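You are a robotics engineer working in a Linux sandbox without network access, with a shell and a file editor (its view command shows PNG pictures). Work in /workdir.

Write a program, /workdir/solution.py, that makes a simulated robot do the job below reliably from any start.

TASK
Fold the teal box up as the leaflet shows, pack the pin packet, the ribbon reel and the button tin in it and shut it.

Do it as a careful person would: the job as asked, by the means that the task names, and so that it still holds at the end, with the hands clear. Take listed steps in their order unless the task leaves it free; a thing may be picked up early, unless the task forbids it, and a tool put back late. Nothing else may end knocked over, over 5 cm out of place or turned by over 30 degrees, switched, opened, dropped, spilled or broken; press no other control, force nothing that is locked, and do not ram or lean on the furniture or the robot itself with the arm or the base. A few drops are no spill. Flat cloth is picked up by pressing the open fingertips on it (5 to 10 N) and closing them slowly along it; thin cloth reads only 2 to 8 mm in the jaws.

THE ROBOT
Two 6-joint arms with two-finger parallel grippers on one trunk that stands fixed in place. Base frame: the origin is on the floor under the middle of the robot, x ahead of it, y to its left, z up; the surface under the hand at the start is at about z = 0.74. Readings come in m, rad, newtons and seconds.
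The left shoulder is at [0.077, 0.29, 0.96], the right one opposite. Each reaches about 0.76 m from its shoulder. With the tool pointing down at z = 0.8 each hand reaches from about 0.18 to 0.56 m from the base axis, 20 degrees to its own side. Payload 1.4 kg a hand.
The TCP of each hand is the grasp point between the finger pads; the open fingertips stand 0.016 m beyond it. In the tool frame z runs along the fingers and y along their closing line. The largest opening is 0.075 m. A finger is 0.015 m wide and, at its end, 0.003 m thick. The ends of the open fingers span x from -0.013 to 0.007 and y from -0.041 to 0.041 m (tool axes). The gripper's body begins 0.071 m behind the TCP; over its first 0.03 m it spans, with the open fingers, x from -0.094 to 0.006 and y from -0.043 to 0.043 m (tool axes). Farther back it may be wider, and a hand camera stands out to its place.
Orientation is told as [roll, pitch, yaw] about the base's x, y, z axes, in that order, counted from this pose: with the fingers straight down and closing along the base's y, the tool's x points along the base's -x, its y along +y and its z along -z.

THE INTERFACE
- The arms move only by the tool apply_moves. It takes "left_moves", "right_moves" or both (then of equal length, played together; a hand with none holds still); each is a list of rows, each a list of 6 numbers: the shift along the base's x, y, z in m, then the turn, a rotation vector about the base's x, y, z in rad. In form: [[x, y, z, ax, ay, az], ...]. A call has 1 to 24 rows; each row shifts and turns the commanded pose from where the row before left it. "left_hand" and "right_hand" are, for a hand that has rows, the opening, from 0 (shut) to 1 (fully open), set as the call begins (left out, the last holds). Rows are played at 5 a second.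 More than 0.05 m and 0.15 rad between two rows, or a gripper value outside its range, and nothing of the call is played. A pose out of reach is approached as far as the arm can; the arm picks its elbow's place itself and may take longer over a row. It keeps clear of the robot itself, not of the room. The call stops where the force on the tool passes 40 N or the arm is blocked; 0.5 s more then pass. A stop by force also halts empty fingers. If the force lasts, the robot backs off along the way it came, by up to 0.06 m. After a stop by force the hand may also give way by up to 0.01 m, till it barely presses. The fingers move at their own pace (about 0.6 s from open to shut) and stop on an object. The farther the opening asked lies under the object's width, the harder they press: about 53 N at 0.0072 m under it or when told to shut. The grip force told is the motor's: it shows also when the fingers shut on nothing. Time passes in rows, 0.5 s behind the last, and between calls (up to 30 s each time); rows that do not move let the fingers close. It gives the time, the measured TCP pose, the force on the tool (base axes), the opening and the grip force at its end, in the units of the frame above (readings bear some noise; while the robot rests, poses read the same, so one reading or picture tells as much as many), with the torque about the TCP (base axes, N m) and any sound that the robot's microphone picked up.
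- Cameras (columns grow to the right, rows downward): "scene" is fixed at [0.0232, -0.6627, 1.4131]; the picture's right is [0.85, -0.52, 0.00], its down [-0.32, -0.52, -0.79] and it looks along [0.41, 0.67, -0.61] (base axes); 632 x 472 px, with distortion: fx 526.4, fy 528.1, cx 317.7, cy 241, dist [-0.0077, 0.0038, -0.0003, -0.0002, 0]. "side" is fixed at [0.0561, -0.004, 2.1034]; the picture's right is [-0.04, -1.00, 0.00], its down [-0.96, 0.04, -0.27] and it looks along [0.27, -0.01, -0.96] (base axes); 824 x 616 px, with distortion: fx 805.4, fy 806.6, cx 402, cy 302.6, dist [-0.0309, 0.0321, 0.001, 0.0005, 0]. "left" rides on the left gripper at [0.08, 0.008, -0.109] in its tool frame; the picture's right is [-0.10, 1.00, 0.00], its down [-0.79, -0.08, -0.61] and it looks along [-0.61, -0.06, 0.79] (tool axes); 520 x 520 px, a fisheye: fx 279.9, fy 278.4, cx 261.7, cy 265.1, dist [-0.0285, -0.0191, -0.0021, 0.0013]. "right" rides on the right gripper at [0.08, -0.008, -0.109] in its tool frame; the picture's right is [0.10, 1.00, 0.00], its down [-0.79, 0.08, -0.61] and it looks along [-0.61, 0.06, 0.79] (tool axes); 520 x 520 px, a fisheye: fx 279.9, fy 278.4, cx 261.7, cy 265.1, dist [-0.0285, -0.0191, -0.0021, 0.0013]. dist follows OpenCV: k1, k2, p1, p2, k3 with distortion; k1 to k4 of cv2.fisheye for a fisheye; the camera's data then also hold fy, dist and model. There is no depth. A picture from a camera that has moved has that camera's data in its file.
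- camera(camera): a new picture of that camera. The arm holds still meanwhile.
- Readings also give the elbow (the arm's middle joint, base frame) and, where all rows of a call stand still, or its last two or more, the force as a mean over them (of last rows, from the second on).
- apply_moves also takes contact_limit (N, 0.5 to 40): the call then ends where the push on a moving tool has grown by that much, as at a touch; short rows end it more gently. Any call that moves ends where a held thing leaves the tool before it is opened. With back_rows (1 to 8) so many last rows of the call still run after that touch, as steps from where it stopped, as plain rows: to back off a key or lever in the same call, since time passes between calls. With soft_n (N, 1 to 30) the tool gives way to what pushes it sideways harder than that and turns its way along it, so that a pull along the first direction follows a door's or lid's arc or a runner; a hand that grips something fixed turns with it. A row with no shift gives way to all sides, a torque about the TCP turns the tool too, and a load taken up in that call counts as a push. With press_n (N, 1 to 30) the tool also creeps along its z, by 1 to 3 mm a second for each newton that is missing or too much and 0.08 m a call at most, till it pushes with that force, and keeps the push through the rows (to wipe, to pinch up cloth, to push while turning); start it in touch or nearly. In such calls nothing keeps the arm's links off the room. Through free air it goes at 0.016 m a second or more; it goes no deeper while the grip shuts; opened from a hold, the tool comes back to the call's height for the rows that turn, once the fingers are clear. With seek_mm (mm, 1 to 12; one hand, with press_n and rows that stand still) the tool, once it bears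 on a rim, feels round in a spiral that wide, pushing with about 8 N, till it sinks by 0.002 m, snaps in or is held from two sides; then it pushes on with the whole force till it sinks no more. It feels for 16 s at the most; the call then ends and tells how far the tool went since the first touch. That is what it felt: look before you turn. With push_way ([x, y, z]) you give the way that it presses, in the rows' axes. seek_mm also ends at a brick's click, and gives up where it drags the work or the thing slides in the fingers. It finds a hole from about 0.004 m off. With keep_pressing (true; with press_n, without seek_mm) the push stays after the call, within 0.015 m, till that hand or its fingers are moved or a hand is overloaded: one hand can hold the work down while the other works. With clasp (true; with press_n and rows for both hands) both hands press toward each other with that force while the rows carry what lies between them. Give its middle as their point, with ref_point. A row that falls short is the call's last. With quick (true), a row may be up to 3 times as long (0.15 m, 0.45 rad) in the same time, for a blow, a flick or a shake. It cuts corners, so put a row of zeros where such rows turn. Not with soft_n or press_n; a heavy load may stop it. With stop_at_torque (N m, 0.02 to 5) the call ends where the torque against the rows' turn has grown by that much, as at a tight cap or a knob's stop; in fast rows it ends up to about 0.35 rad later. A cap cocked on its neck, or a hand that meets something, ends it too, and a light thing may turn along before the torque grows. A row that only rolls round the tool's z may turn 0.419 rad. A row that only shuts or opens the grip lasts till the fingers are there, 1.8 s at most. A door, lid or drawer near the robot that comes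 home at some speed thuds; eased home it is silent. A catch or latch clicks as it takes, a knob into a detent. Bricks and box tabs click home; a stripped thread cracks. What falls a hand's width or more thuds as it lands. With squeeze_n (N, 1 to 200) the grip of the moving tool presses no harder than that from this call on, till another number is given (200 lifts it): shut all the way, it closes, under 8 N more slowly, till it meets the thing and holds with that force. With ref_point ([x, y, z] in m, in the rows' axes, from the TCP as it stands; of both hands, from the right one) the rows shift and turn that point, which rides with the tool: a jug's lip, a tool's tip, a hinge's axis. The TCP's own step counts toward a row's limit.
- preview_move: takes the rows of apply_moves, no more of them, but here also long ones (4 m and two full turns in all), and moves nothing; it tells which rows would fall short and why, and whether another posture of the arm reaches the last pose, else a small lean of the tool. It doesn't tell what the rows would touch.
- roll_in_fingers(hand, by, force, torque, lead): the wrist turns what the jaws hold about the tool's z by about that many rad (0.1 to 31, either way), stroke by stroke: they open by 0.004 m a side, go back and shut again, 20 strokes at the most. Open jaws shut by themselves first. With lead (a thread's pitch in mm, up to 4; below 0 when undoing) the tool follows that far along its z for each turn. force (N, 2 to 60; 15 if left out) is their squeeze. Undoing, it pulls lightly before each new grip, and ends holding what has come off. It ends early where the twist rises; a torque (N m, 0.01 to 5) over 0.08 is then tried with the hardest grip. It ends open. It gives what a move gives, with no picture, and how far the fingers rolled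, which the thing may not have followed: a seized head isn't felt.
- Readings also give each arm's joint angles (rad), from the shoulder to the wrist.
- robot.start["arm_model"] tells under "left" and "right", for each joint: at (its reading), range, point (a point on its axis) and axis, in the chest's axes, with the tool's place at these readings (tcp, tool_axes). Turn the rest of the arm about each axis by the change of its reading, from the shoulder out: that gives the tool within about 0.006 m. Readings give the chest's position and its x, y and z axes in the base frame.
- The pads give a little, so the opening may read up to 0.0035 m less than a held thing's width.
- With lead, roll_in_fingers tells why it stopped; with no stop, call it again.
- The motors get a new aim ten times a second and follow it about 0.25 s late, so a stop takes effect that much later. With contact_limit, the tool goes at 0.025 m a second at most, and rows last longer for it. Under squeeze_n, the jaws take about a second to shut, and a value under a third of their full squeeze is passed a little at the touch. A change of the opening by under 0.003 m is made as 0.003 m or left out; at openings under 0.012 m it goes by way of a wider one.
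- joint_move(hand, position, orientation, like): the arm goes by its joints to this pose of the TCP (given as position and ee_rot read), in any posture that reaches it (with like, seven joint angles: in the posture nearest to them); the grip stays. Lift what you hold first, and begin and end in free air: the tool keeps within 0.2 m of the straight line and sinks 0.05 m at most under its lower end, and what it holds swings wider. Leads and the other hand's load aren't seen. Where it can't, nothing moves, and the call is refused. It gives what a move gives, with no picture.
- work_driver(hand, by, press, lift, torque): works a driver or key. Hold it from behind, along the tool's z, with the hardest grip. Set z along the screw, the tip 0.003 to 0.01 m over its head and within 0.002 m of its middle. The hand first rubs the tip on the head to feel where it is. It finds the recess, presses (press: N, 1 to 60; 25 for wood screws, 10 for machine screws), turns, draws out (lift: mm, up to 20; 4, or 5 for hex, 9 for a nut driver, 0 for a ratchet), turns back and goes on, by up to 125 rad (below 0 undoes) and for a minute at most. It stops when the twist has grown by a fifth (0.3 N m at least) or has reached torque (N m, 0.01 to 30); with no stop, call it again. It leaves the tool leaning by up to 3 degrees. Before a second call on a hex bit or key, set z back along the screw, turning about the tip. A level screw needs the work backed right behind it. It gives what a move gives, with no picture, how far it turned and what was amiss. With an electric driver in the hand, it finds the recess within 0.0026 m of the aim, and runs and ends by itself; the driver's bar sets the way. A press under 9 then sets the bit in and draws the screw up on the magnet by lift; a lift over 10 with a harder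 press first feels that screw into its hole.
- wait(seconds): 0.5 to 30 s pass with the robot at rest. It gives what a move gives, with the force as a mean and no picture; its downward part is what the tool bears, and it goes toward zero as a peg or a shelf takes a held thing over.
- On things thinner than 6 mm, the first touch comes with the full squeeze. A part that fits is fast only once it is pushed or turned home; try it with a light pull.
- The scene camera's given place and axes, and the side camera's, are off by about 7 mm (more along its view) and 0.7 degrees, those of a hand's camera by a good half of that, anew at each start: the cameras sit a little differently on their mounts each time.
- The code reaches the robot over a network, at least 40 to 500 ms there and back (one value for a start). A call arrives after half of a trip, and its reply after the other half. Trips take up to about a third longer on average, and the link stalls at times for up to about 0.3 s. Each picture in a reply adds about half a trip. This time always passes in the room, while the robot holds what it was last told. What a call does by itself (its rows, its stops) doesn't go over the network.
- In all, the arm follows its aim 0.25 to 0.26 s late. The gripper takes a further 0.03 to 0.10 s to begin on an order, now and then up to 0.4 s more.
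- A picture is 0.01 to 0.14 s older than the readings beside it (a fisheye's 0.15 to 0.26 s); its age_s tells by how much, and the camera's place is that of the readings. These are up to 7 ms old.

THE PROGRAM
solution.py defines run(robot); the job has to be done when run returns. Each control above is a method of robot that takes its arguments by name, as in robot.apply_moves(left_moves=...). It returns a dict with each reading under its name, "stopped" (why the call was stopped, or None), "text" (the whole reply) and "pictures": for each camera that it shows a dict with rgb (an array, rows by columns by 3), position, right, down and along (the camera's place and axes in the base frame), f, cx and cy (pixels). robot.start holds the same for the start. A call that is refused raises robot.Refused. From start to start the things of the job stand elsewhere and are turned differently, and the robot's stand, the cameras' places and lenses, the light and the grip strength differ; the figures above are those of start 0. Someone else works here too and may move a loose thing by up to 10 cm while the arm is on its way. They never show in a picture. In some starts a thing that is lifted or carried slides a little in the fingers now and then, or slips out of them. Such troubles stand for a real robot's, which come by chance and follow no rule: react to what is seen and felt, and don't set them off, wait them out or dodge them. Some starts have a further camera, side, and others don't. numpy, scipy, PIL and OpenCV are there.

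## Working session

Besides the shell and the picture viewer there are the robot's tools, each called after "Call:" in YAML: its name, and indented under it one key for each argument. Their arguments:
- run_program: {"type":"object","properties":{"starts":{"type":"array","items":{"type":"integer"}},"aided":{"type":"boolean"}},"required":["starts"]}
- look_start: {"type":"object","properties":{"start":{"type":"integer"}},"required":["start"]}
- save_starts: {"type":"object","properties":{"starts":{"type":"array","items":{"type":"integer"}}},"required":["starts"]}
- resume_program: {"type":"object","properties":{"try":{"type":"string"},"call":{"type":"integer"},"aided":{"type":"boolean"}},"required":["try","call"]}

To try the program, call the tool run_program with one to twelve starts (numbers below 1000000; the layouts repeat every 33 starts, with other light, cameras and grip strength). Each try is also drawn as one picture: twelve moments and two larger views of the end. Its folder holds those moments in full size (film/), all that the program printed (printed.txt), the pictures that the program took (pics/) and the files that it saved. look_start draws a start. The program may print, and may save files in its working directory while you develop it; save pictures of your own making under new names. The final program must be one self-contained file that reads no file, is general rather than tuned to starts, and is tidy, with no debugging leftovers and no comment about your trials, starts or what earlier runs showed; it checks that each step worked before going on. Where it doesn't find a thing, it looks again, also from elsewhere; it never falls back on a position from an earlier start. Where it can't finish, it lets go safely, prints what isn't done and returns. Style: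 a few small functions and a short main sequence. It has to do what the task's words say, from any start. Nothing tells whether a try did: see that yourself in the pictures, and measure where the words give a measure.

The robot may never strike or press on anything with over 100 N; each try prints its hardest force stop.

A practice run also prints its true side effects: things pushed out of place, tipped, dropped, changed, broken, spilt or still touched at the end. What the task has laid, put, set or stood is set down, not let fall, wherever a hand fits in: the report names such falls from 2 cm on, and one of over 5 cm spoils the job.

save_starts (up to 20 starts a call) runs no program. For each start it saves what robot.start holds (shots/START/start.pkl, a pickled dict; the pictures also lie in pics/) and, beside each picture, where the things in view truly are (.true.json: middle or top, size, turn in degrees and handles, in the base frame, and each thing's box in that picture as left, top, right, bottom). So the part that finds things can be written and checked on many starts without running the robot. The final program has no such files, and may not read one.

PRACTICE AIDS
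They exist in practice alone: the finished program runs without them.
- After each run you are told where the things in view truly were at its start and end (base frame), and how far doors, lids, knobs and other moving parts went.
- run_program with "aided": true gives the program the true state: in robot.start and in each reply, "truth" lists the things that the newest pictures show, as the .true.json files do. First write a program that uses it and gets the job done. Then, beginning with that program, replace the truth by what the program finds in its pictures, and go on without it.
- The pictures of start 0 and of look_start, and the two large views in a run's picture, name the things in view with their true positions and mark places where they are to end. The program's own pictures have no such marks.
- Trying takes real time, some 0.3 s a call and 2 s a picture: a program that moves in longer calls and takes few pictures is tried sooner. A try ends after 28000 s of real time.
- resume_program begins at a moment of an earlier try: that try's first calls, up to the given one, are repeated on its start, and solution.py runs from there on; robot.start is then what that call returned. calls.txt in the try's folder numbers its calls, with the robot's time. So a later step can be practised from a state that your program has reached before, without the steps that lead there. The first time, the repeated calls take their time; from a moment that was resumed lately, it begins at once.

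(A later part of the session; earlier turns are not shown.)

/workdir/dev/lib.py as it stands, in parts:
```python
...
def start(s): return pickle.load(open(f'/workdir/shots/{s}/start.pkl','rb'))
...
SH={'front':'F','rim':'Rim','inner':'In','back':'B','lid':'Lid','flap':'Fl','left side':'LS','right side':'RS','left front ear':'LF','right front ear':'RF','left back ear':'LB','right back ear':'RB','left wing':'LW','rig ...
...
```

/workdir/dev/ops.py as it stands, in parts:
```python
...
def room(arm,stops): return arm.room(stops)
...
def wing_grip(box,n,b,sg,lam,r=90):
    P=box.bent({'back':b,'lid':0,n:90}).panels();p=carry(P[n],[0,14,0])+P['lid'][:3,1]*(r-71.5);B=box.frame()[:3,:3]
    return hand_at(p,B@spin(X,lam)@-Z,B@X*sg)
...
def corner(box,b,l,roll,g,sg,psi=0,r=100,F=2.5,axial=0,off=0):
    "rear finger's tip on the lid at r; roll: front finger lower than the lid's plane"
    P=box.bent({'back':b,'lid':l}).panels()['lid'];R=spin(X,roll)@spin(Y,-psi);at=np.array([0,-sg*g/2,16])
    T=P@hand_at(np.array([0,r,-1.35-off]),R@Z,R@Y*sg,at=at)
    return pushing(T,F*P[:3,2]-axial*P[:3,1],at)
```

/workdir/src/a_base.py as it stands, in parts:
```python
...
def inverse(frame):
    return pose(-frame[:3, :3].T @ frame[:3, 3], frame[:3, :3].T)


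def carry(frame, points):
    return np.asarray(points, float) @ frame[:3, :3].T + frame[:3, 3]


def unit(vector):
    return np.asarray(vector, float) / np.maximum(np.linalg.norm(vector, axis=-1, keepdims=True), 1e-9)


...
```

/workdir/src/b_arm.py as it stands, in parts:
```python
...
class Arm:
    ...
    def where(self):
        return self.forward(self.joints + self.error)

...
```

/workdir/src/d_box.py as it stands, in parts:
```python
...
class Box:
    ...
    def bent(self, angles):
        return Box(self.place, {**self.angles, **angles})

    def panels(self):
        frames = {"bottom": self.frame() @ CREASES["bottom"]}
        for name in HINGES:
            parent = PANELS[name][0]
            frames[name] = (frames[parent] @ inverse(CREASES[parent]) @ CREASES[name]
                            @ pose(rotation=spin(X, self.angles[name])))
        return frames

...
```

```bash
cd /workdir; cat src/c_cam.py src/d_box.py dev/lib.py solution.py
```

```text
# ---------------------------------------------------------------- cameras

class View:
    """A picture with its lens and the pose of its camera (x right, y down, z along the view)."""

    def __init__(self, picture):
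        self.lens, self.rgb = picture, np.asarray(picture["rgb"])
        axes = np.array([picture["right"], picture["down"], picture["along"]], float).T
        self.pose = pose(1000 * np.array(picture["position"]), turn(turn_of(axes)))
        self.colour = cv2.GaussianBlur(self.rgb.astype(np.float32), (0, 0), 0.6)
        red, green, blue = np.moveaxis(self.colour, -1, 0)
        self.teal = (green + blue - 2 * red) / (red + green + blue + 30)

    def project(self, points, camera=None):
        lens, k = self.lens, self.lens["dist"]
        x, y, z = np.moveaxis(carry(inverse(self.pose if camera is None else camera), points), -1, 0)
        if lens["model"] == "fisheye":
            radius = np.maximum(np.hypot(x, y), 1e-9)
            angle = np.arctan2(radius, z)
            scale = angle * np.polyval([k[3], k[2], k[1], k[0], 1], np.minimum(angle ** 2, 2.5)) / radius
            u, v = x * scale, y * scale
        else:
            a, b = x / np.maximum(z, 1), y / np.maximum(z, 1)
            r2 = a * a + b * b
            scale = np.polyval([k[4], k[1], k[0], 1], np.minimum(r2, 1))
            u = a * scale + 2 * k[2] * a * b + k[3] * (r2 + 2 * a * a)
            v = b * scale + 2 * k[3] * a * b + k[2] * (r2 + 2 * b * b)
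        return np.stack([lens["f"] * u + lens["cx"], lens["fy"] * v + lens["cy"]], -1)

    def across(self, points, tangents, camera=None):
        """Pixels of points on an edge, and the edge's normals in the picture."""
        pixels = self.project(points, camera)
        along = unit(self.project(points + 0.5 * tangents, camera) - pixels)
        return pixels, np.c_[along[:, 1], -along[:, 0]]

    def sample(self, image, pixels):
        if image.ndim == 3:
            return np.stack([self.sample(image[..., k], pixels) for k in range(3)], -1)
        return map_coordinates(image, [pixels[..., 1], pixels[..., 0]], order=1)


def peaks(strength, offsets):
    """Place and height of the highest peak in each row."""
    best, rows = np.clip(strength.argmax(1), 1, strength.shape[1] - 2), np.arange(len(strength))
    a, b, c = (strength[rows, best + k] for k in (-1, 0, 1))
    shift = np.clip(0.5 * (a - c) / np.minimum(a - 2 * b + c, -1e-3), -1, 1)
    return offsets[best] + shift * (offsets[1] - offsets[0]), b


def finger_edges():
    """Points and tangents of the open fingers' outline as the hand's camera sees it, in the tool frame."""
    lines = [[(6, 40.3, 15), (6, 44.7, -10)], [(6, 46.4, -15), (6, 60.8, -50)], [(6, 37.9, 15.5), (6, 39.5, 15.5)],
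             [(-6.5, 37.5, 14), (-18.7, 37.5, 0)], [(-18.7, 37.5, 0), (-34.8, 37.5, -25)]]
    points, tangents = [], []
    for a, b in np.concatenate([lines, np.array(lines) * [1, -1, 1]]):
        count = 3 + int(np.linalg.norm(b - a) / 2.5)
        points += list(np.linspace(a, b, count))
        tangents += [unit(b - a)] * count
    return np.array(points), np.array(tangents)


def find_mount(view, name):
    """The pose of a hand's camera in its tool frame, from the open fingers in its picture."""
    s = 1 if name == "right" else -1
    axes = np.array([[0.0975 * s, 0.9952, 0], [-0.787, 0.0771 * s, -0.6121], [-0.6092, 0.0596 * s, 0.7908]]).T
    built, shift = pose([80, -8 * s, -109], turn(turn_of(axes))), np.zeros(6)
    points, tangents = finger_edges()
    for reach in (14, 10, 7, 5, 3, 2, 2):
        pixels, normals = view.across(points, tangents, nudged(built, shift))
        offsets = np.arange(-reach - 0.5, reach + 0.6, 0.5)
        colours = view.sample(view.colour, pixels[:, None] + normals[:, None] * offsets[:, None])
        change = colours[:, 2:] - colours[:, :-2]
        offset, height = peaks(np.linalg.norm(change - 0.7 * change.mean(-1, keepdims=True), axis=-1), offsets[1:-1])
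        found, normals = pixels + normals * offset[:, None], normals * (height > 4)[:, None]
        fit = least_squares(lambda x: np.r_[((view.project(points, nudged(built, x)) - found) * normals).sum(1),
                                            x[:3] / 4, x[3:] / 0.005],
                            shift, loss="soft_l1", f_scale=0.5, x_scale=[1, 1, 1, 0.01, 0.01, 0.01])
        shift = fit.x
    return nudged(built, shift), np.mean(np.minimum(np.abs(fit.fun[:-6]), 2) + (height <= 4))


# ---------------------------------------------------------------- the box

# The box's frame: the origin is under the middle of its bottom, y runs toward the lid, z up.
CARD = 2.7


def both_ways(half):
    return half + [(-x, y) for x, y in reversed(half)]


def blank_panels():
    """For each panel of the flat blank: its parent, a point of its crease, the way away from it, its outline."""
    panels = {
        "bottom": (None, (0, 0), (0, 1), both_ways([(81.5, -76.6), (81.5, 76.6)])),
        "front": ("bottom", (0, -76.6), (0, -1), both_ways([(82.6, -119.7), (82.6, -76.6)])),
        "rim": ("front", (0, -119.7), (0, -1), both_ways([(78.6, -126.4), (78.8, -119.7)])),
        "inner": ("rim", (0, -126.4), (0, -1), both_ways([(27, -166.3), (29, -169), (61, -169), (63, -166.3),
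                                                          (75.7, -166.3), (78.6, -126.4)])),
        "back": ("bottom", (0, 76.6), (0, 1), both_ways([(81.5, 76.6), (81.5, 119.7)])),
        "lid": ("back", (0, 119.7), (0, 1), both_ways([(77.1, 119.7), (77.1, 262.7)])),
        "flap": ("lid", (0, 262.7), (0, 1), both_ways([(72.7, 262.7), (60.5, 298.5)])),
    }
    for side, s in (("left", -1), ("right", 1)):
        for name, parent, (x, y), (dx, dy), outline in [
            ("side", "bottom", (81.5, 0), (1, 0), [(81.5, -73.2), (124.6, -73.2), (124.6, 73.2), (81.5, 73.2)]),
            ("front ear", side + " side", (103.5, -73.2), (0, -1),
             [(84.7, -73.2), (84.7, -127.3), (112, -127.3), (122.6, -107), (122.6, -73.2)]),
            ("back ear", side + " side", (103.5, 73.2), (0, 1),
             [(84.7, 73.2), (122.6, 73.2), (122.6, 104), (112.5, 124.5), (84.7, 124.5)]),
            ("wing", "lid", (77.1, 191.2), (1, 0),
             [(77.1, 126), (86.5, 130), (97, 140), (104, 150), (112, 166.5), (112, 244), (77.1, 257.5)]),
        ]:
            panels[f"{side} {name}"] = (parent, (s * x, y), (s * dx, dy), [(s * u, v) for u, v in outline[::s]])
    return panels


PANELS = blank_panels()
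HINGES = list(PANELS)[1:]


def crease(name):
    """A panel's own frame in the flat blank: x along its crease, y away from it, z to its inner face."""
    _, point, away, _ = PANELS[name]
    away = np.r_[away, 0.0]
    return pose(np.r_[point, CARD / 2], np.c_[np.cross(away, Z), away, Z])


CREASES = {name: crease(name) for name in PANELS}
OUTLINES = {name: carry(inverse(CREASES[name]), np.c_[panel[3], [CARD / 2] * len(panel[3])])[:, :2]
            for name, panel in PANELS.items()}


class Box:
    """Where the box is believed to be, and how far each crease is folded."""

    def __init__(self, place, angles=None):
        self.place = np.array(place, float)
        self.angles = dict(angles or dict.fromkeys(HINGES, 0.0))

    def frame(self):
        return pose([self.place[0], self.place[1], TABLE], spin(Z, self.place[2]))

    def bent(self, angles):
        return Box(self.place, {**self.angles, **angles})

    def panels(self):
        frames = {"bottom": self.frame() @ CREASES["bottom"]}
        for name in HINGES:
            parent = PANELS[name][0]
            frames[name] = (frames[parent] @ inverse(CREASES[parent]) @ CREASES[name]
                            @ pose(rotation=spin(X, self.angles[name])))
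        return frames

    def hinge(self, name):
        """The frame that a panel has when its own crease is flat."""
        return self.bent({name: 0.0}).panels()[name]


def inside(outline, points, margin=0.0):
    """Which points lie in the hull of an outline, widened by margin."""
    hull = cv2.convexHull(outline.astype(np.float32))[:, 0].astype(float)
    along = unit(np.roll(hull, -1, 0) - hull)
    out = np.c_[along[:, 1], -along[:, 0]]
    return (points @ out.T - (hull * out).sum(1)).max(-1) < margin


def first_hit(frames, eye, points):
    """How far along the ray from eye to each point (1 is at the point) the box is first met."""
    nearest = np.full(len(points), np.inf)
    for name, frame in frames.items():
        start, ends = carry(inverse(frame), eye), carry(inverse(frame), points)
        for face in (-CARD / 2, CARD / 2):
            share = (face - start[2]) / (ends[:, 2] - start[2] + 1e-9)
            hit = (share > 0) & inside(OUTLINES[name], start[:2] + share[:, None] * (ends - start)[:, :2])
            nearest = np.where(hit, np.minimum(nearest, share), nearest)
    return nearest


def rim_points(name, spacing=4.0):
    """Points round a panel's outline with the outward normals there, in its own frame."""
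    outline, points, normals = OUTLINES[name], [], []
    for a, b in zip(outline, np.roll(outline, -1, 0)):
        length = np.linalg.norm(b - a)
        if length > 6:
            along, count = (b - a) / length, int(length / spacing)
            points += [a + along * (1.5 + (length - 3) * (k + 0.5) / count) for k in range(count)]
            normals += [(along[1], -along[0])] * count
    return np.pad(points, ((0, 0), (0, 1))), np.pad(normals, ((0, 0), (0, 1)))


RIMS = {name: rim_points(name) for name in PANELS}


def box_edges(box, view, camera):
    """The box's visible edges: panel, place in it, pixel, outward normal, and whether no card lies behind."""
    frames, eye, parts = box.panels(), camera[:3, 3], []
    for index, (name, frame) in enumerate(frames.items()):
        points, out = RIMS[name]
        seen_from = carry(inverse(frame), eye)
        facing = np.where(((seen_from - points) * out).sum(1) > 0, -1, 1)
        local = points + np.outer(facing * np.sign(seen_from[2]) * CARD / 2, Z)
        world, along = carry(frame, local), np.cross(Z, out) @ frame[:3, :3].T
        aside = unit(np.cross(along, world - eye))
        aside *= np.sign((aside * (world - carry(frame, points - out))).sum(1))[:, None]
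        parts.append((np.full(len(points), index), local, world, along, aside))
    panel, local, world, along, aside = (np.concatenate(column) for column in zip(*parts))
    distance = np.linalg.norm(world - eye, axis=1)
    beyond = world + aside * (2.5 * distance / view.lens["f"])[:, None]
    behind = np.minimum(first_hit(frames, eye, beyond), first_hit(frames, eye, (world + beyond) / 2))
    pixels, normals = view.across(world, along, camera)
    normals *= np.sign(((view.project(beyond, camera) - pixels) * normals).sum(1))[:, None]
    keep = ((behind - 1) * distance > 6) & ((first_hit(frames, eye, world - 0.3 * aside) - 1) * distance > -6)
    keep &= (pixels > 3).all(1) & (pixels < np.array(view.rgb.shape[1::-1]) - 4).all(1)
    return panel[keep], local[keep], pixels[keep], normals[keep], np.isinf(behind[keep])


def match_outline(box, view, camera, reach):
    """Pair points of the box's outline with the nearest edge between card and table in the picture."""
    panel, local, pixels, normals, clear = box_edges(box, view, camera)
    panel, local, pixels, normals = panel[clear], local[clear], pixels[clear], normals[clear]
    offsets = np.arange(-reach - 3, reach + 3.1, 0.5)
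    line = pixels[:, None] + normals[:, None] * offsets[:, None]
    teal, red = view.sample(view.teal, line), view.sample(view.colour[..., 0], line)
    rise = red[:, 7:-5] - red[:, 5:-7]
    border = (teal[:, :-12] > 0.12) & (teal[:, 12:] < -0.08)
    offset, height = peaks(rise * border, offsets[6:-6])
    good = height > 3
    return panel[good], local[good], (pixels + normals * offset[:, None])[good], normals[good]


def fit_box(box, view, camera_at, camera_spread, place_spread, hinge_spread, reaches=(20, 12, 7, 4, 3, 2)):
    """Fit the camera's error, the box's place and some of its hinges to a picture; spreads are the priors."""
    spread = np.r_[camera_spread, place_spread, list(hinge_spread.values())]
    count = len(camera_spread)

    def state(x):
        x = x * spread
        angles = {name: box.angles[name] + change for name, change in zip(hinge_spread, x[count + 3:])}
        return Box(box.place + x[count:count + 3], {**box.angles, **angles}), camera_at(x[:count])

    def misses(x):
        trial, camera = state(x)
        frames = np.array(list(trial.panels().values()))[panel]
        world = np.einsum("kij,kj->ki", frames[:, :3, :3], local) + frames[:, :3, 3]
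        return ((view.project(world, camera) - found) * normals).sum(1)

    x, miss = np.zeros(len(spread)), np.zeros(0)
    for reach in reaches:
        trial, camera = state(x)
        panel, local, found, normals = match_outline(trial, view, camera, reach)
        miss = misses(x)
        slope = np.array([(misses(x + 1e-3 * e) - miss) / 1e-3 for e in np.eye(len(x))]).T
        step = np.zeros(len(x))
        for scale in reach * np.array([0.6, 0.4, 0.3, 0.2, 0.15, 0.15]):
            weight = 1 / (1 + ((miss + slope @ step) / scale) ** 2) ** 2 / max(0.8, scale) ** 2
            normal = slope.T @ (weight[:, None] * slope) + np.eye(len(x))
            step = -np.linalg.solve(normal, slope.T @ (weight * miss) + x)
        x = x + step
        miss = miss + slope @ step
    doubt = np.sqrt(np.diag(np.linalg.inv(normal))) * spread
    return state(x)[0], x[:count] * spread[:count], int((np.abs(miss) < 0.7).sum()), doubt

import glob,os
exec(compile(''.join(open(f).read() for f in sorted(glob.glob('/workdir/src/[a-x]_*.py'))),'lib','exec'))
import json,pickle
np.set_printoptions(precision=1,suppress=True,linewidth=220)
POSE={s:np.array([1000*p[0],1000*p[1],np.degrees(p[2])]) for s,p in pickle.load(open('/workdir/dev/pose.pkl','rb')).items()}
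def load(f):
    c=json.load(open(f.replace('.png','.json')));c['rgb']=cv2.imread(f)[...,::-1];return c
def start(s): return pickle.load(open(f'/workdir/shots/{s}/start.pkl','rb'))
def overlay(box,view,camera,k=2):
    im=cv2.resize(view.rgb[...,::-1],None,fx=k,fy=k,interpolation=cv2.INTER_CUBIC)
    _,_,px,n,cl=box_edges(box,view,camera)
    for p,c in zip(px,cl): cv2.circle(im,tuple(int(round((v+.5)*k-.5)) for v in p),1,(0,0,255) if c else (0,255,255),-1)
    return im
NAMES={'inner wall':'inner','wall top':'rim','front wall':'front','back wall':'back','left lid wing':'left wing','right lid wing':'right wing','lid flap':'flap'}
def truth(reply):
    T=reply.get('truth') or []
    T=T['things'] if isinstance(T,dict) else T
    a={};pl=None;oth={}
    for t in T:
        n=t['name']
        if n=='teal box': pl=np.array([1000*t['centre'][0],1000*t['centre'][1],t['yaw'],1000*t['centre'][2],t['tilt']])
        elif 'now' in t: n=n[9:];a[NAMES.get(n,n)]=t['now'];oth[NAMES.get(n,n)]=t
        else: oth[n]=t
    return pl,a,oth
SH={'front':'F','rim':'Rim','inner':'In','back':'B','lid':'Lid','flap':'Fl','left side':'LS','right side':'RS','left front ear':'LF','right front ear':'RF','left back ear':'LB','right back ear':'RB','left wing':'LW','right wing':'RW'}
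def fmt(a): return ' '.join(f'{SH[n]}{a[n]:.0f}' for n in HINGES if n in a and abs(a[n])>1.5)
def tell(rig,tag,h=None,F=None):
    pl,a,_=truth(rig.reply);s=f'{tag}: t{rig.reply["t"]:.0f} {pl} {fmt(a)}'
    if h:
        arm=rig.arms[h];F=np.eye(4) if F is None else F
        s+=f' | tip {carry(inverse(F)@arm.where(),[0,0,16])} f {F[:3,:3].T@arm.force} gap {arm.gap:.1f}'
    print(s)
def hand(F,point,z,y,at=(0,0,16)):
    z=unit(z);y=unit(np.asarray(y,float)-z*(z@y));R=np.c_[np.cross(y,z),y,z]
    return F@pose(np.asarray(point,float)-R@at,R)
def calib(rig,h,box,hinges={}):
    arm=rig.arms[h];v=View(rig.picture(h));q=arm.joints+arm.error
    b,x,n,d=fit_box(box,v,lambda x:arm.forward(q+x)@arm.mount,[0.04]*6 if not arm.error.any() else [0.008]*6,[0.01]*3,hinges)
    w=arm.where();arm.error=arm.error+x;print('calib',h,n,1000*arm.error,carry(arm.where(),[0,0,16])-carry(w,[0,0,16]))
    return b
def save(rig,name='state.pkl',**k):
    pickle.dump((rig.arms,k),open(name,'wb'))
def tbox(rig,box,guess={},place=None):
    pl,a,_=truth(rig.reply);return Box(pl[:3] if pl is not None else box.place if place is None else place,{**box.angles,**guess,**a})
RIGS=[]
def look(rig,h): rig.picture(h)
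def best(arm,f):
    "flip with the easier wrist"
    c=[]
    for sg in (1,-1):
        q,m=arm.solve(f(sg),np.r_[arm.joints[:3],0,0,0] if 0 else arm.joints);c.append((m>1,abs(q[5]),sg))
    return min(c)[2]
def pinch(P,p,psi,sg):
    a=np.array([np.sin(np.radians(psi)),np.cos(np.radians(psi)),0])
    return hand(P,[p[0],p[1],0],-a,Z*sg)
import re
class Spy:
    "numbers the calls, prints odd replies"
    def __init__(s,robot,n=0): s.r=robot;s.n=n;s.start=robot.start;s.Refused=robot.Refused;s.seen=set()
    def __getattr__(s,k):
        f=getattr(s.r,k)
        def g(**a):
            out=f(**a);s.n+=1;s.last=out
            for l in out['text'].split('\n'):
                if not re.match(r'(t|left_[\w ]+|right_[\w ]+|chest \w+|truth|taken): ',l) and k!='camera':
                    key=re.sub(r'[-\d.]+','',l)
                    if 'joints allow' in l: continue
                    if key not in s.seen or 'short' in l or 'measured' in l: print(f'[{s.n}]',l[:330])
                    s.seen.add(key)
            return out
        return g
def mark(rig,tag,**k):
    n=rig.robot.n;d={a:b for a,b in rig.__dict__.items() if a not in('robot','reply')}
    pickle.dump((d,k,n),open(f'{tag}.pkl','wb'));print(f'mark {tag}: call {n}')
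def again(robot,run,tag):
    d,k,n=pickle.load(open(sorted(glob.glob(f'/workdir/runs/{run:03d}_*/{tag}.pkl'))[0],'rb'))
    rig=Rig.__new__(Rig);rig.__dict__.update(d);rig.robot=Spy(robot,n);RIGS.append(rig);return rig,k

def zof(rig,n):
    t=truth(rig.reply)[2].get(n);return None if t is None else round(1000*t['centre'][2]-741.5,1)
import sys;sys.path.insert(0,'/workdir/dev')
from ops import *
def run(robot):
    rig,k=again(robot,51,'held')
    box=k['box'];h='right';arm=rig.arms[h];L=rig.arms['left'];B=box.frame();f=box.angles['flap']
    W=lambda b,sg:grip(box.bent({'back':b,'lid':0}),'flap',f,0,20,sg,psi=25)
    sg=max((1,-1),key=lambda s:room(arm,[W(b,s) for b in range(0,80,15)]))
    rig.swing(h,back(W(0,sg),60),gap=75);rig.settle(h);calib(rig,h,box);rig.move(h,W(0,sg),speed=12,gap=40);shut(rig,h)
    def P(b,f):
        Q=box.bent({'back':b}).panels()['lid'];return pushing(W(b,sg),f*Q[:3,2]+1.2*f*Q[:3,1])
    for a,b in((0,20),(20,40),(40,60)): rig.move(h,*[P(x,1.6) for x in np.linspace(a,b,4)[1:]],speed=20);tell(rig,f'b{b}',h,B)
    rig.robot.wait(seconds=5)
    rig.move(h,*[P(x,0) for x in np.linspace(60,35,4)],speed=20);shut(rig,h,35);rig.move(h,back(arm.goal(),50));look(rig,'side');tell(rig,'raised',h,B)
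    rig.move('left',up(L.goal(),70));box=tbox(rig,box,{'back':50});mark(rig,'raised',box=box);B=box.frame()
    T=hold2(B,[0,-71,46],-Y,44);rig.move('left',up(T,30),T,pushing(T,-9*Z,(6,0,16)),speed=10);tell(rig,'rim','left',B);box=tbox(rig,box);mark(rig,'rim',box=box)
    b0,l0=box.angles['back'],box.angles['lid']
    K=lambda b,l,roll,g=75,**k:corner(box,b,l,roll,g,sg,**k)
    way=lambda:[K(b0,l0,85,psi=20,F=0,off=12),K(65,5,68,psi=22,F=1.5),K(90,5,42,psi=22,F=2),K(91,25,25,psi=18)]
    rooms={}
    for sg in (1,-1): rooms[sg]=room(arm,way())
    sg=max(rooms,key=rooms.get);st=way()
    rig.swing(h,up(back(st[0][0],70),40),gap=75);rig.move(h,back(st[0][0],70),free=True);rig.settle(h);calib(rig,h,box);rig.move(h,st[0],speed=12);tell(rig,'astride',h,B)
    for T in st[1:]: rig.move(h,T,speed=10);look(rig,'side');tell(rig,'push',h,B)
    mark(rig,'half',box=box,sg=sg)
    rig.move(h,K(91,25,25,58,psi=18,F=3),gap=0,squeeze_n=4,rest=4);g=58 if os.environ.get('DRY') else arm.gap;look(rig,'side');tell(rig,'touch',h,B)
    rig.move(h,K(91,25,25,g-10,psi=18,F=4.5),gap=g-13,squeeze_n=16,rest=3);g=48 if os.environ.get('DRY') else arm.gap;look(rig,'side');tell(rig,'pinched',h,B)
    rig.move(h,K(90,25,25,g,psi=18,F=4,axial=6))
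    rig.move('left',L.goal(),up(back(L.goal(),40),20));rig.swing('left',PARK['left']);look(rig,'side');tell(rig,'alone',h,B)
    for l in (45,65,74,81):
        rig.move(h,K(89,l,25,g,psi=18*(80-l)/55,F=4.5,axial=4*(80-l)/55),speed=10);look(rig,'side');tell(rig,f'l{l}',h,B)
    rig.move(h,K(89,81,15,75,F=4),K(89,83,5,75,F=5),gap=75,squeeze_n=200);look(rig,'side');tell(rig,'opened',h,B)
    rig.move(h,K(90,90,-3,75,F=8),K(90,90,-3,75,F=14),speed=8,rest=3);look(rig,'side');tell(rig,'home',h,B)
    rig.move(h,K(90,90,-3,75,F=0),up(K(90,90,-3,75,F=0)[0],110));look(rig,h);tell(rig,'end');rig.robot.wait(seconds=15);look(rig,'side');tell(rig,'later')
```

```bash
cd /workdir; cat runs/051_start26/solution.py; echo ------; cat runs/051_start26/printed.txt | cut -c1-220 | tail -30; echo ------; cat runs/049_start26/solution.py; echo -----; cat runs/049_start26/printed.txt | cut -c1-200 | tail -32; cat dev/dry.py
```

```text
import sys;sys.path.insert(0,'/workdir/dev')
from ops import *
def run(robot):
    rig,k=again(robot,49,'lw')
    box=k['box'];h='right';arm=rig.arms[h];L=rig.arms['left']
    box=fold3(rig,h,box,'flap',hold=8,least=24);mark(rig,'wings',box=box)
    box=carry_to(rig,box,(400,-175,-182));mark(rig,'C',box=box);B=box.frame()
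    rig.swing(h,up(wing_grip(box,'left wing',0,-1,-25),100))
    T=hold2(B,[0,-15,3],spin(Z,30)@-Y,45);rig.swing('left',up(T,90),gap=75);rig.move('left',T,pushing(T,-11*Z,(6,0,16)),speed=12)
    tell(rig,'held','left',B);box=tbox(rig,box);mark(rig,'held',box=box)
    n='left wing';W=lambda b,sg:wing_grip(box,n,b,sg,-25+b*57/90,r=100)
    sg=max((1,-1),key=lambda s:room(arm,[W(b,s) for b in range(0,95,15)]))
    rig.swing(h,up(W(0,sg),50),gap=40);rig.settle(h);calib(rig,h,box);rig.move(h,W(0,sg),speed=12);shut(rig,h,squeeze_n=12,rest=4)
    def P(b,f):
        Q=box.bent({'back':b}).panels()['lid'];return pushing(W(b,sg),f*Q[:3,2]-f*Q[:3,1])
    for a,b in((0,30),(30,60),(60,91)): rig.move(h,*[P(x,2.6) for x in np.linspace(a,b,4)[1:]],speed=15);tell(rig,f'b{b}',h,B)
    rig.robot.wait(seconds=5)
    rig.move(h,*[P(x,0) for x in np.linspace(90,52,4)],speed=20);shut(rig,h,35,squeeze_n=200);rig.move(h,back(arm.goal(),50));look(rig,h);tell(rig,'raised',h,B)
    rig.move('left',up(L.goal(),70));box=tbox(rig,box,{'back':50});mark(rig,'raised',box=box);B=box.frame()
    T=hold2(B,[0,-71,46],-Y,44);rig.move('left',up(T,30),T,pushing(T,-9*Z,(6,0,16)),speed=10);tell(rig,'rim','left',B);box=tbox(rig,box);mark(rig,'rim',box=box)
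    b0,l0=box.angles['back'],box.angles['lid']
    K=lambda b,l,roll,g=75,**k:corner(box,b,l,roll,g,sg,**k)
    way=lambda:[K(b0,l0,85,psi=20,F=0,off=12),K(65,5,68,psi=22,F=1.5),K(90,5,42,psi=22,F=2),K(91,25,25,psi=18)]
    rooms={}
    for sg in (1,-1): rooms[sg]=room(arm,way())
    sg=max(rooms,key=rooms.get);st=way()
    rig.swing(h,back(st[0][0],70),gap=75);rig.move(h,st[0],speed=12);tell(rig,'astride',h,B)
    for T in st[1:]: rig.move(h,T,speed=10);look(rig,'side');tell(rig,'push',h,B)
    mark(rig,'half',box=box,sg=sg)
    rig.move(h,K(91,25,25,58,psi=18,F=3),gap=0,squeeze_n=4,rest=4);g=58 if os.environ.get('DRY') else arm.gap;look(rig,'side');tell(rig,'touch',h,B)
    rig.move(h,K(91,25,25,g-10,psi=18,F=4.5),gap=g-13,squeeze_n=16,rest=3);g=48 if os.environ.get('DRY') else arm.gap;look(rig,'side');tell(rig,'pinched',h,B)
    rig.move(h,K(90,25,25,g,psi=18,F=4,axial=6))
    rig.move('left',L.goal(),up(back(L.goal(),40),20));rig.swing('left',PARK['left']);look(rig,'side');tell(rig,'alone',h,B)
    for l in (45,65,74,81):
        rig.move(h,K(89,l,25,g,psi=18*(80-l)/55,F=4.5,axial=4*(80-l)/55),speed=10);look(rig,'side');tell(rig,f'l{l}',h,B)
    rig.move(h,K(89,81,15,75,F=4),K(89,83,5,75,F=5),gap=75,squeeze_n=200);look(rig,'side');tell(rig,'opened',h,B)
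    rig.move(h,K(90,90,-3,75,F=8),K(90,90,-3,75,F=14),speed=8,rest=3);look(rig,'side');tell(rig,'home',h,B)
    rig.move(h,K(90,90,-3,75,F=0),up(K(90,90,-3,75,F=0)[0],110));look(rig,h);tell(rig,'end');rig.robot.wait(seconds=15);look(rig,'side');tell(rig,'later')
------
mark wings: call 290
carry left side 25 -1 21
carried: t691 [ 404. -169.  179.  742.    0.] F90 Rim78 In101 LS89 LB79 LW103 RS89 RF90 RB80
mark C: call 297
held: t699 [ 404. -169.  179.  743.    1.] F89 Rim78 In101 Fl72 LS89 LB79 LW103 RS89 RF90 RB80 | tip [-1.  -6.   8.7] f [ 0.7  1.8 13.9] gap 74.8
mark held: call 300
calib right 104 [-18.1 -67.2  94.6 -88.  -15.7  -6.6] [ 1.5 -8.3  3.7]
b30: t713 [ 406. -165.  180.  744.    2.] F89 Rim78 In101 B23 Lid4 Fl28 LS89 LB79 LW90 RS89 RB80 | tip [-79.  189.4  82.3] f [-2.9  2.4 -3. ] gap 2.9
b60: t715 [ 406. -163. -180.  744.    2.] F89 Rim78 In101 B52 Lid9 LS88 LB86 LW90 RS88 RB86 | tip [-80.7 132.1 133. ] f [-1.1  1.9 -2.4] gap 2.7
b91: t717 [ 406. -160. -179.  741.    0.] F89 Rim78 In101 B81 Lid9 Fl-14 LS88 LB89 LW88 RS88 RB89 | tip [-85.   62.3 143.3] f [-0.1  4.4  3.6] gap 2.7
raised: t729 [ 404. -160. -180.  741.    0.] F89 Rim78 In101 B37 Lid5 Fl6 LS88 LB83 LW88 RS88 RB83 | tip [-79.5 141.4 176.9] f [ 0.4  0.2 -0.5] gap 34.7
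mark raised: call 316
rim: t736 [ 394. -145. -177.  741.    0.] F90 Rim78 In101 B35 Lid4 Fl6 LS88 LB83 LW88 RS88 RB83 | tip [  3.7 -67.3  46.1] f [ 2.  -1.8 13.2] gap 74.9
mark rim: call 317
astride: t743 [ 394. -145. -177.  741.    0.] F90 Rim78 In101 B24 Fl6 LS88 LW88 RS88 RB81 RW103 | tip [  3.7 171.1 113.5] f [-1.6  1.7  0.1] gap 74.7
push: t746 [ 394. -145. -177.  741.    0.] F90 Rim78 In101 B25 Lid2 LS88 LB80 LW88 RS88 RB81 RW103 | tip [  1.8  93.  167.9] f [-2.4  0.9 -0.1] gap 74.7
push: t748 [ 394. -145. -177.  741.    0.] F90 Rim78 In101 B26 Lid2 LS88 LB80 RS88 RB81 RW103 | tip [  5.8  32.5 175.8] f [-1.6  1.4  0.4] gap 74.7
push: t750 [ 394. -145. -177.  741.    0.] F90 Rim78 In101 B26 Lid2 LS88 LB80 RS88 RB81 RW103 | tip [  6.1  -6.1 156.2] f [ 1.9  0.6 -0.2] gap 74.7
mark half: call 325
touch: t753 [ 394. -145. -177.  741.    0.] F90 Rim78 In101 B26 Lid2 LS88 LB80 RS88 RB81 RW103 | tip [  8.5   1.6 146.8] f [-0.4  0.   0.8] gap 52.7
pinched: t755 [ 394. -145. -177.  741.    0.] F90 Rim78 In101 B27 Lid2 LS88 LB80 RS88 RB81 RW103 | tip [ 11.5   3.5 142.5] f [0.  0.  0.1] gap 40.7
alone: t764 [ 394. -146. -177.  741.    0.] F90 Rim78 In101 B27 Lid2 LS88 LB80 LW89 RS88 RB81 RW103 | tip [ 23.9  19.6 123.6] f [ 1.  -0.2  1.6] gap 40.7
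l45: t766 [ 394. -146. -177.  741.    0.] F90 Rim78 In101 B27 Lid2 LS88 LB80 LW89 RS88 RB81 RW103 | tip [  9.1 -14.4 111.5] f [ 1.9  0.5 -0.7] gap 40.7
l65: t769 [ 394. -146. -177.  741.    0.] F90 Rim78 In101 B27 Lid2 LS88 LB80 LW89 RS88 RB81 RW103 | tip [  3.1 -41.1  76.6] f [1.9 0.7 0.6] gap 40.7
l74: t771 [ 394. -146. -177.  741.    0.] F90 Rim78 In101 B27 Lid2 LS88 LB80 RS88 RB81 RW103 | tip [  1.7 -46.6  59.3] f [ 2.7  2.3 -0.2] gap 40.7
l81: t773 [ 394. -146. -177.  741.    0.] F90 Rim78 In101 B27 Lid2 LS88 LB80 RS88 RB81 RW103 | tip [ -0.6 -53.9  41. ] f [ 2.9  1.7 -1.3] gap 40.7
opened: t775 [ 394. -146. -177.  741.    0.] F90 Rim78 In101 B27 Lid2 LS88 LB80 RS88 RB81 RW103 | tip [  3.2 -61.   52.3] f [-2.2 -1.4 -0.6] gap 74.7
home: t778 [ 394. -146. -177.  741.    0.] F90 Rim78 In101 B27 Lid2 LS88 LB80 RS88 RB81 RW103 | tip [  9.7 -63.6  11.8] f [-0.1 -0.1  0.6] gap 74.7
end: t782 [ 394. -146. -177.  741.    0.] F90 Rim78 In101 B27 Lid2 LS88 LB80 RS88 RB81 RW103
later: t782 [ 394. -146. -177.  741.    0.] F90 Rim78 In101 B27 Lid2 LS88 LB80 RS88 RB81 RW103
------
import sys;sys.path.insert(0,'/workdir/dev')
from ops import *
def run(robot):
    rig,k=again(robot,48,'rw')
    box=k['box'];h='right';arm=rig.arms[h];L=rig.arms['left']
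    box=fold3(rig,h,box,'left wing',along=10,hold=10);mark(rig,'lw',box=box)
    box=fold3(rig,h,box,'flap',hold=5);mark(rig,'wings',box=box)
    box=carry_to(rig,box,(400,-160,-182));mark(rig,'C',box=box);B=box.frame()
    rig.swing(h,up(wing_grip(box,'left wing',0,-1,-25),100))
    T=hold2(B,[0,-15,3],spin(Z,30)@-Y,45);rig.swing('left',up(T,90),gap=75);rig.move('left',T,pushing(T,-10*Z,(6,0,16)),speed=12)
    tell(rig,'held','left',B);box=tbox(rig,box);mark(rig,'held',box=box)
    n='left wing';W=lambda b,sg:wing_grip(box,n,b,sg,-25+b*57/90,r=100)
    sg=max((1,-1),key=lambda s:room(arm,[W(b,s) for b in range(0,95,15)]))
    rig.swing(h,up(W(0,sg),50),gap=40);rig.settle(h);calib(rig,h,box);rig.move(h,W(0,sg),speed=12);shut(rig,h,squeeze_n=12,rest=4)
    def P(b,f):
        Q=box.bent({'back':b}).panels()['lid'];return pushing(W(b,sg),f*Q[:3,2])
    for a,b in((0,30),(30,60),(60,91)): rig.move(h,*[P(x,2) for x in np.linspace(a,b,4)[1:]],speed=15);tell(rig,f'b{b}',h,B)
    rig.robot.wait(seconds=5)
    rig.move(h,*[P(x,0) for x in np.linspace(90,52,4)],speed=20);shut(rig,h,35,squeeze_n=200);rig.move(h,back(arm.goal(),50));look(rig,h);tell(rig,'raised',h,B)
    leave(rig);box=tbox(rig,box,{'back':50});mark(rig,'raised',box=box);B=box.frame()
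    T=rim_hold(B,0)[0];rig.swing('left',up(T,70),gap=75);rig.move('left',T,rim_hold(B,0,F=(0,0,-9)),speed=10);tell(rig,'rim','left',B);mark(rig,'rim',box=box)
    def S(b,l,r,lam,F=2,drag=-1.3): return lid_push(box,b,l,r,lam,sg,F,drag)
    b0=box.angles['back']
    way=[[(b0,0,132,58,0,0),(70,0,131,55,1.2,-.8),(90,0,130,50,1.6,-1)],[(91,12,129,47),(91,28,127,44)],[(91,40,125,40)],[(90,52,123,36)],[(90,64,121,32)],[(90,76,120,28)],[(90,84,120,25,3,0)],[(90,90,120,25,6,0)],[(90,90,120,25,14,0)]]
    sg=max((1,-1),key=lambda s:room(arm,[lid_push(box,*w[:4],s) for st in way for w in st]))
    rig.swing(h,up(S(b0-15,0,150,45,0,0)[0],80),gap=0);rig.move(h,S(b0-12,0,140,58,0,0))
    for i,st in enumerate(way):
        rig.move(h,*[S(*w) for w in st],speed=10);look(rig,'side');tell(rig,f'{st[-1]}',h,B)
        if i==1: leave(rig);mark(rig,'half',box=box,sg=sg)
    rig.robot.wait(seconds=5);rig.move(h,up(arm.goal(),10),speed=5);tell(rig,'off');rig.move(h,up(arm.goal(),110));look(rig,h);tell(rig,'end');rig.robot.wait(seconds=10)
-----
 free: t659 [ 357. -351.  -30.  741.    0.] Rim78 In101 Fl39 LS89 LB79 LW103 RS89 RB80 RW103 | tip [ 1.5  7.8 12.3] f [-3.  -2.   0.5] gap 75.0
   level dz 0.5 roll -0.1 f 21
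 stroke3 58 39>121: t673 [ 357. -350.  -30.  741.    0.] Rim78 In101 Fl142 LS89 LB79 LW103 RS89 RB80 RW103 | tip [ -7.4 -30.    7.5] f [-0.8  3.4 11.7] gap 20.4
 press: t676 [ 357. -351.  -30.  742.    0.] Rim78 In101 Fl172 LS89 LB79 LW103 RS89 RB80 RW103 | tip [ -4.9 -32.4   1.7] f [-1.6 -1.7 23.6] gap 13.3
 open [ -1.  -39.4   1.1]: t686 [ 357. -353.  -30.  742.    0.] Rim78 In101 Fl103 LS89 LB79 LW103 RS89 RB80 RW103 | tip [ 0.1 -2.9  4.7] f [-0.  -2.2 17.5] gap 74.8
 free: t688 [ 357. -354.  -30.  741.    0.] Rim78 In101 Fl103 LS89 LB79 LW103 RS89 RB80 RW103 | tip [ 0.7 -0.8 56.3] f [-1.9 -1.5  0.1] gap 75.0
mark wings: call 301
carry left side 25 -1 21
carried: t706 [ 400. -152.  179.  741.    0.] F90 Rim78 In101 LS89 LB79 LW103 RS89 RF90 RB80 RW103
mark C: call 308
held: t715 [ 400. -152.  179.  742.    0.] F89 Rim78 In101 Fl103 LS89 LB79 LW103 RS89 RF90 RB80 | tip [ 0.4 -4.6  9.2] f [ 0.8  1.6 12.8] gap 74.8
mark held: call 311
calib right 104 [-24.1 -74.3  99.5 -87.7 -17.9  -2.5] [  2.1 -10.3   5.8]
b30: t729 [ 401. -150.  179.  744.    2.] F89 Rim78 In100 B20 Lid4 Fl103 LS89 LB79 LW89 RS89 RB80 RW103 | tip [-74.7 183.8  84.9] f [-1.9  0.4 -3.2] gap 2.9
b60: t731 [ 402. -149.  180.  746.    3.] F89 Rim78 In100 B47 Lid6 Fl103 LS88 LB85 LW89 RS88 RB85 RW103 | tip [-78.1 134.6 129. ] f [-1.8  1.2 -3.1] gap 2.7
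b91: t733 [ 402. -140. -175.  743.    1.] F89 Rim78 In100 B78 Lid2 Fl104 LS88 LB88 LW85 RS88 RB88 RW103 | tip [-90.   64.1 139.4] f [-0.4  3.6 -0.8] gap 2.9
raised: t744 [ 396. -143. -179.  741.    0.] F89 Rim79 In100 B36 Lid4 Fl103 LS88 LB83 LW88 RS88 RB83 RW103 | tip [-76.5 139.9 175.2] f [ 1.3  0.8 -0.4] gap 34.8
mark raised: call 328
rim: t757 [ 384. -127. -176.  741.    0.] F90 Rim78 In100 B34 Lid4 Fl103 LS88 LB83 LW88 RS88 RB83 | tip [  1.1 -54.7  47.1] f [ 0.5 -3.1 16.3] gap 75.0
mark rim: call 330
(90, 0, 130, 50, 1.6, -1): t770 [ 384. -127. -176.  741.    0.] F91 Rim78 In100 B84 Lid13 Fl103 LS89 LB89 LW88 RS89 RB89 RW103 | tip [  1.5  76.  178.5] f [-1.2  2.1 -0.5] gap 0.0
(91, 28, 127, 44): t773 [ 384. -127. -176.  742.    0.] F91 Rim78 In100 B91 Lid33 Fl103 LS89 LW88 RS89 RB90 RW103 | tip [  3.   17.2 156.1] f [-1.3  2.2  0.4] gap 0.0
mark half: call 338
(91, 40, 125, 40): t781 [ 378.  -87. -176.  741.    0.] Rim78 In100 B91 Lid32 Fl103 LS89 LB90 LW88 RS89 RB90 RW103 | tip [  5.1  -4.4 133. ] f [0.4 0.4 1.8] gap 0.0
(90, 52, 123, 36): t783 [ 378.  -86. -176.  741.    0.] Rim78 In100 B91 Lid45 Fl103 LS89 LB90 LW88 RS89 RB90 RW103 | tip [  4.3 -17.6 116.7] f [-0.1  0.3  2.4] gap 0.0
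(90, 64, 121, 32): t785 [ 378.  -87. -176.  741.    0.] F89 Rim78 In100 B91 Lid61 Fl103 LS89 LW88 RS89 RB90 RW103 | tip [  4.  -28.7  93. ] f [ 0.2 -0.6  2.7] gap 0.0
(90, 76, 120, 28): t787 [ 378.  -87. -176.  741.    0.] F89 Rim78 In100 B91 Lid77 Fl103 LS89 LW88 RS89 RB90 RW103 | tip [  3.2 -35.2  69.8] f [-1.1 -0.8  0.9] gap 0.0
(90, 84, 120, 25, 3, 0): t789 [ 377.  -86. -177.  741.    0.] F89 Rim78 In100 B91 Lid88 Fl103 LS89 LW88 RS89 RB90 RW103 | tip [  3.7 -37.7  54.1] f [-0.7  0.9  2.9] gap 0.0
(90, 90, 120, 25, 6, 0): t791 [ 377.  -86. -177.  741.    0.] F90 Rim78 In100 B91 Lid92 Fl104 LS89 LW88 RS89 RB90 RW103 | tip [  3.8 -37.   46.6] f [ 2.8  4.  13.3] gap 0.0
(90, 90, 120, 25, 14, 0): t793 [ 377.  -86. -177.  741.    0.] F90 Rim78 In100 B91 Lid92 Fl104 LS89 LW88 RS89 RB90 RW103 | tip [  4.9 -36.1  45.2] f [ 1.8  4.8 23.6] gap 0.0
off: t802 [ 378.  -85. -177.  741.    0.] F90 Rim78 In100 B88 Lid88 Fl102 LS90 LW88 RS90 RB89 RW103
end: t804 [ 380.  -65. -177.  741.    0.] F90 Rim78 In100 Lid56 Fl102 LS90 LB86 LW88 RS90 RB86 RW103
"dry run of solution.py with a robot that just follows: python3 dev/dry.py [start]"
import sys,os,runpy;sys.path.insert(0,'/workdir/dev')
os.environ['DRY']='1'
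from lib import *
import lib
class Fake:
    Refused=RuntimeError
    def __init__(s,n):
        s.start=start(n);s.start['truth']=json.load(open(glob.glob(f'/workdir/shots/{n}/**/*side.true.json',recursive=True)[0]));s.t=0;s.rig=None
    def reply(s):
        out={'t':s.t,'stopped':None,'text':'','truth':[]}
        for h,a in lib.RIGS[-1].arms.items():
            T=a.forward(a.aim);out[h+'_position']=T[:3,3]/1000;out[h+'_ee_rot']=Rotation.from_matrix(T[:3,:3]@DOWN).as_euler('xyz')
            out[h+'_finger_gap']=0.0027;out[h+'_wrist_force']=out[h+'_torque']=np.zeros(3)
        return out
    def apply_moves(s,**k):
        s.t+=0.2*len(k.get('left_moves') or k['right_moves'])+1;return s.reply()
    def wait(s,seconds): s.t+=seconds;return s.reply()
row=Arm.row;low=[9,999,999]
def spyrow(a,T,load):
    q=a.solve(T)[0];r=a.room([T]);o=[b for b in lib.RIGS[-1].arms.values() if b is not a][0];B=a.balls(q)
    new=[r,clearance(B,o.balls(o.aim)),(B[:10,2]-B[:10,3]).min()-TABLE];low[:]=np.minimum(low,new)
    if r<-0.02: print('   JOINTS',a.name,(100*q).round(),r)
    return row(a,T,load)
Arm.row=spyrow
def dtell(rig,tag,*a): print(f'{tag}: t{rig.reply["t"]:.0f} room {low[0]:.2f} arms {low[1]:.0f} table {low[2]:.0f}');low[:]=[9,999,999]
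lib.tell=dtell;lib.calib=lambda rig,h,box,hinges={}:box;lib.mark=lambda *a,**k:None;lib.look=lambda *a,**k:None
os.chdir('/tmp');runpy.run_path('/workdir/solution.py')['run'](Fake(int(sys.argv[1]) if len(sys.argv)>1 else 26))
```

```bash
cd /workdir; cat > dev/clash.py <<'EOF'
from ops import *
def cloud(g):
    P={}
    for s,n in((1,'f+'),(-1,'f-')):
        pts=[]
        for z in np.arange(16,-60,-3.):
            xm=np.interp(-z,[-16,-14,0,25,60],[-5,-6.5,-18.7,-34.8,-58]);t=np.interp(-z,[-16,10,15,50,60],[2.7,7.2,8.9,23.3,23.3])
            for x in np.linspace(xm,6,3+int((6-xm)/3)):
                tt=t*np.interp(x,[xm,-7,6],[min(1,3/t),1,1]) if xm<-7 else t
                for y in np.linspace(0,tt,2+int(tt/3)): pts.append((x,s*(g/2+y),z))
        P[n]=np.array(pts)
    P['body']=np.array([(x,y,z) for x in np.arange(-94,7,5.) for y in np.arange(-43,44,8.6) for z in(-71,-85,-101)])
    u=unit(np.random.RandomState(0).randn(300,3));P['cam']=np.r_[u*25+(80,-8,-118),u*18+(35,0,-118)]
    return P
def slab(name,frame,pts):
    q=carry(inverse(frame),pts);hull=cv2.convexHull(OUTLINES[name].astype(np.float32))[:,0].astype(float)
    a=unit(np.roll(hull,-1,0)-hull);out=np.c_[a[:,1],-a[:,0]];d=(q[:,:2]@out.T-(hull*out).sum(1)).max(-1);z=np.abs(q[:,2])-1.35
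    return np.where((d<0)&(z<0),np.maximum(d,z),np.hypot(np.maximum(d,0),np.maximum(z,0)))
def clash(box,T,g,lim=10):
    T=T[0] if isinstance(T,tuple) else T;F=box.panels();out=[]
    for k,p in cloud(g).items():
        w=carry(T,p)
        for n,f in F.items():
            d=slab(n,f,w).min()
            if d<lim: out.append(f'{k}/{SH.get(n,n)} {d:.0f}')
        if w[:,2].min()-TABLE<lim: out.append(f'{k}/table {w[:,2].min()-TABLE:.0f}')
    return ', '.join(out)
UP={'front':90,'rim':78,'inner':101,'left side':89,'right side':89,'left front ear':90,'right front ear':90,'left back ear':80,'right back ear':80,'left wing':90,'right wing':90,'flap':72,'back':0,'lid':0}
EOF
cat > /tmp/t.py <<'EOF'
import sys;sys.path.insert(0,'/workdir/dev')
from clash import *
arm=Arm('right',start(26));box=Box((404,-169,179),UP)
for r,l0,l1 in((100,-25,32),(80,-5,35),(70,0,35)):
  for sg in(1,-1):
    print(r,l0,l1,sg)
    for b in(0,30,60,90):
        T=wing_grip(box,'left wing',b,sg,l0+(l1-l0)*b/90,r=r);print('  ',b,round(arm.room([T]),2),clash(box.bent({'back':b}),T,2.7,14))
EOF
python3 /tmp/t.py
```

```text
100 -25 32 1
   0 0.18 f+/Lid 10, f+/LW -0, f+/table 13, f-/Lid 10, f-/LW -0, f-/table 13
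   30 0.41 f+/Lid 9, f+/LW -0, f-/Lid 9, f-/LW -0
   60 0.37 f+/Lid 8, f+/LW -0, f-/Lid 8, f-/LW -0
   90 0.03 f+/Lid 8, f+/Fl 5, f+/LW -0, f-/Lid 8, f-/LW -0
100 -25 32 -1
   0 0.46 f+/Lid 11, f+/LW -0, f+/table 13, f-/Lid 11, f-/Fl 13, f-/LW -0, f-/table 13
   30 0.5 f+/Lid 10, f+/Fl 14, f+/LW -0, f-/Lid 10, f-/Fl 8, f-/LW -0
   60 0.38 f+/Lid 9, f+/Fl 10, f+/LW -0, f-/Lid 9, f-/Fl 3, f-/LW -0
   90 0.08 f+/Lid 5, f+/Fl 7, f+/LW -0, f-/Lid 5, f-/Fl -1, f-/LW -0
80 -5 35 1
   0 0.41 f+/Lid 12, f+/LW -0, f-/Lid 12, f-/LW -0
   30 0.56 f+/Lid 10, f+/LW -0, f-/Lid 11, f-/LW -0
   60 0.38 f+/Lid 9, f+/LW -0, f-/Lid 9, f-/LW -0
   90 0.06 f+/Lid 8, f+/LW -0, f-/Lid 8, f-/LW -0
80 -5 35 -1
   0 0.7 f+/Lid 12, f+/LW -0, f-/Lid 12, f-/LW -0
   30 0.59 f+/Lid 11, f+/LW -0, f-/Lid 11, f-/LW -0
   60 0.39 f+/Lid 10, f+/LW -0, f-/Lid 10, f-/Fl 9, f-/LW -0
   90 0.09 f+/Lid 7, f+/Fl 9, f+/LW -0, f-/Lid 7, f-/Fl -0, f-/LW -0
70 0 35 1
   0 0.47 f+/Lid 13, f+/LW -0, f-/Lid 13, f-/LW -0
   30 0.61 f+/Lid 11, f+/LW -0, f-/Lid 11, f-/LW -0
   60 0.39 f+/Lid 9, f+/LW -0, f-/Lid 9, f-/LW 0
   90 0.09 f+/Lid 8, f+/LW -0, f-/Lid 8, f-/LW -0
70 0 35 -1
   0 0.72 f+/Lid 13, f+/LW -0, f-/Lid 13, f-/LW -0
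   30 0.58 f+/Lid 11, f+/LW -0, f-/Lid 11, f-/LW -0
   60 0.36 f+/Lid 10, f+/LW 0, f-/Lid 10, f-/Fl 12, f-/LW -0
   90 0.09 f+/Lid 7, f+/Fl 9, f+/LW -0, f-/Lid 7, f-/Fl 1, f-/LW -0, body/Fl 6
```

```bash
cd /workdir; cat > /tmp/t.py <<'EOF'
import sys;sys.path.insert(0,'/workdir/dev')
from clash import *
arm=Arm('right',start(26));box=Box((394,-145,-177),UP)
for sg in(1,-1):
  print(sg)
  for b,l,roll,g,psi,fl in [(36,4,85,75,20,72),(65,5,68,75,22,72),(90,5,42,75,22,72),(91,25,25,75,18,72),(91,25,25,58,18,72),(91,25,25,48,18,100),(89,45,25,48,11,100),(89,65,25,48,5,100),(89,74,25,48,2,100),(89,81,25,48,0,100),(89,81,15,75,0,90),(89,83,5,75,0,90),(90,90,-3,75,0,90)]:
    T=corner(box,b,l,roll,g,sg,psi=psi);print('  ',b,l,roll,g,round(arm.room([T]),2),clash(box.bent({'back':b,'lid':l,'flap':fl}),T,g,12))
EOF
python3 /tmp/t.py
```

```text
1
   36 4 85 75 0.5 f-/Lid -0, f-/Fl 5
   65 5 68 75 0.53 f-/Lid -1
   90 5 42 75 0.5 f+/Fl 10, f-/Lid -1
   91 25 25 75 0.51 f+/Fl 12, f-/Lid -1
   91 25 25 58 0.52 f+/Fl -1, f-/Lid -1
   91 25 25 48 0.52 f+/Lid 8, f+/Fl 2, f-/Lid -1
   89 45 25 48 0.57 f+/Lid 8, f+/Fl 2, f-/Lid -1
   89 65 25 48 0.65 f+/Lid 8, f+/Fl 2, f-/Lid -0
   89 74 25 48 0.53 f+/Lid 8, f+/Fl 2, f-/Lid -0
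   89 81 25 48 0.41 f+/F 8, f+/Rim 3, f+/In 4, f+/Lid 8, f+/Fl 2, f-/Lid -0
   89 81 15 75 0.53 f-/Lid 0
   89 83 5 75 0.64 f-/Lid -0
   90 90 -3 75 0.67 f-/Lid -0
-1
   36 4 85 75 -0.54 f+/Lid -0, f+/Fl 5, f+/RW 6
   65 5 68 75 -1.06 f+/Lid -1
   90 5 42 75 -0.79 f+/Lid -1, f-/Fl 10
   91 25 25 75 -0.69 f+/Lid -1
   91 25 25 58 -0.72 f+/Lid -1, f-/Fl -0
   91 25 25 48 -0.74 f+/Lid -1, f-/Lid 8, f-/Fl 2
   89 45 25 48 -0.68 f+/Lid -1, f-/Lid 8, f-/Fl 2
   89 65 25 48 -0.54 f+/Lid -0, f-/Lid 8, f-/Fl 2
   89 74 25 48 -0.47 f+/Lid -0, f-/Lid 8, f-/Fl 2
   89 81 25 48 -0.41 f+/Lid -0, f-/F 8, f-/Rim 3, f-/In 4, f-/Lid 8, f-/Fl 2
   89 81 15 75 -0.46 f+/Lid 0
   89 83 5 75 -0.52 f+/Lid -0
   90 90 -3 75 -0.52 f+/Lid -0
```

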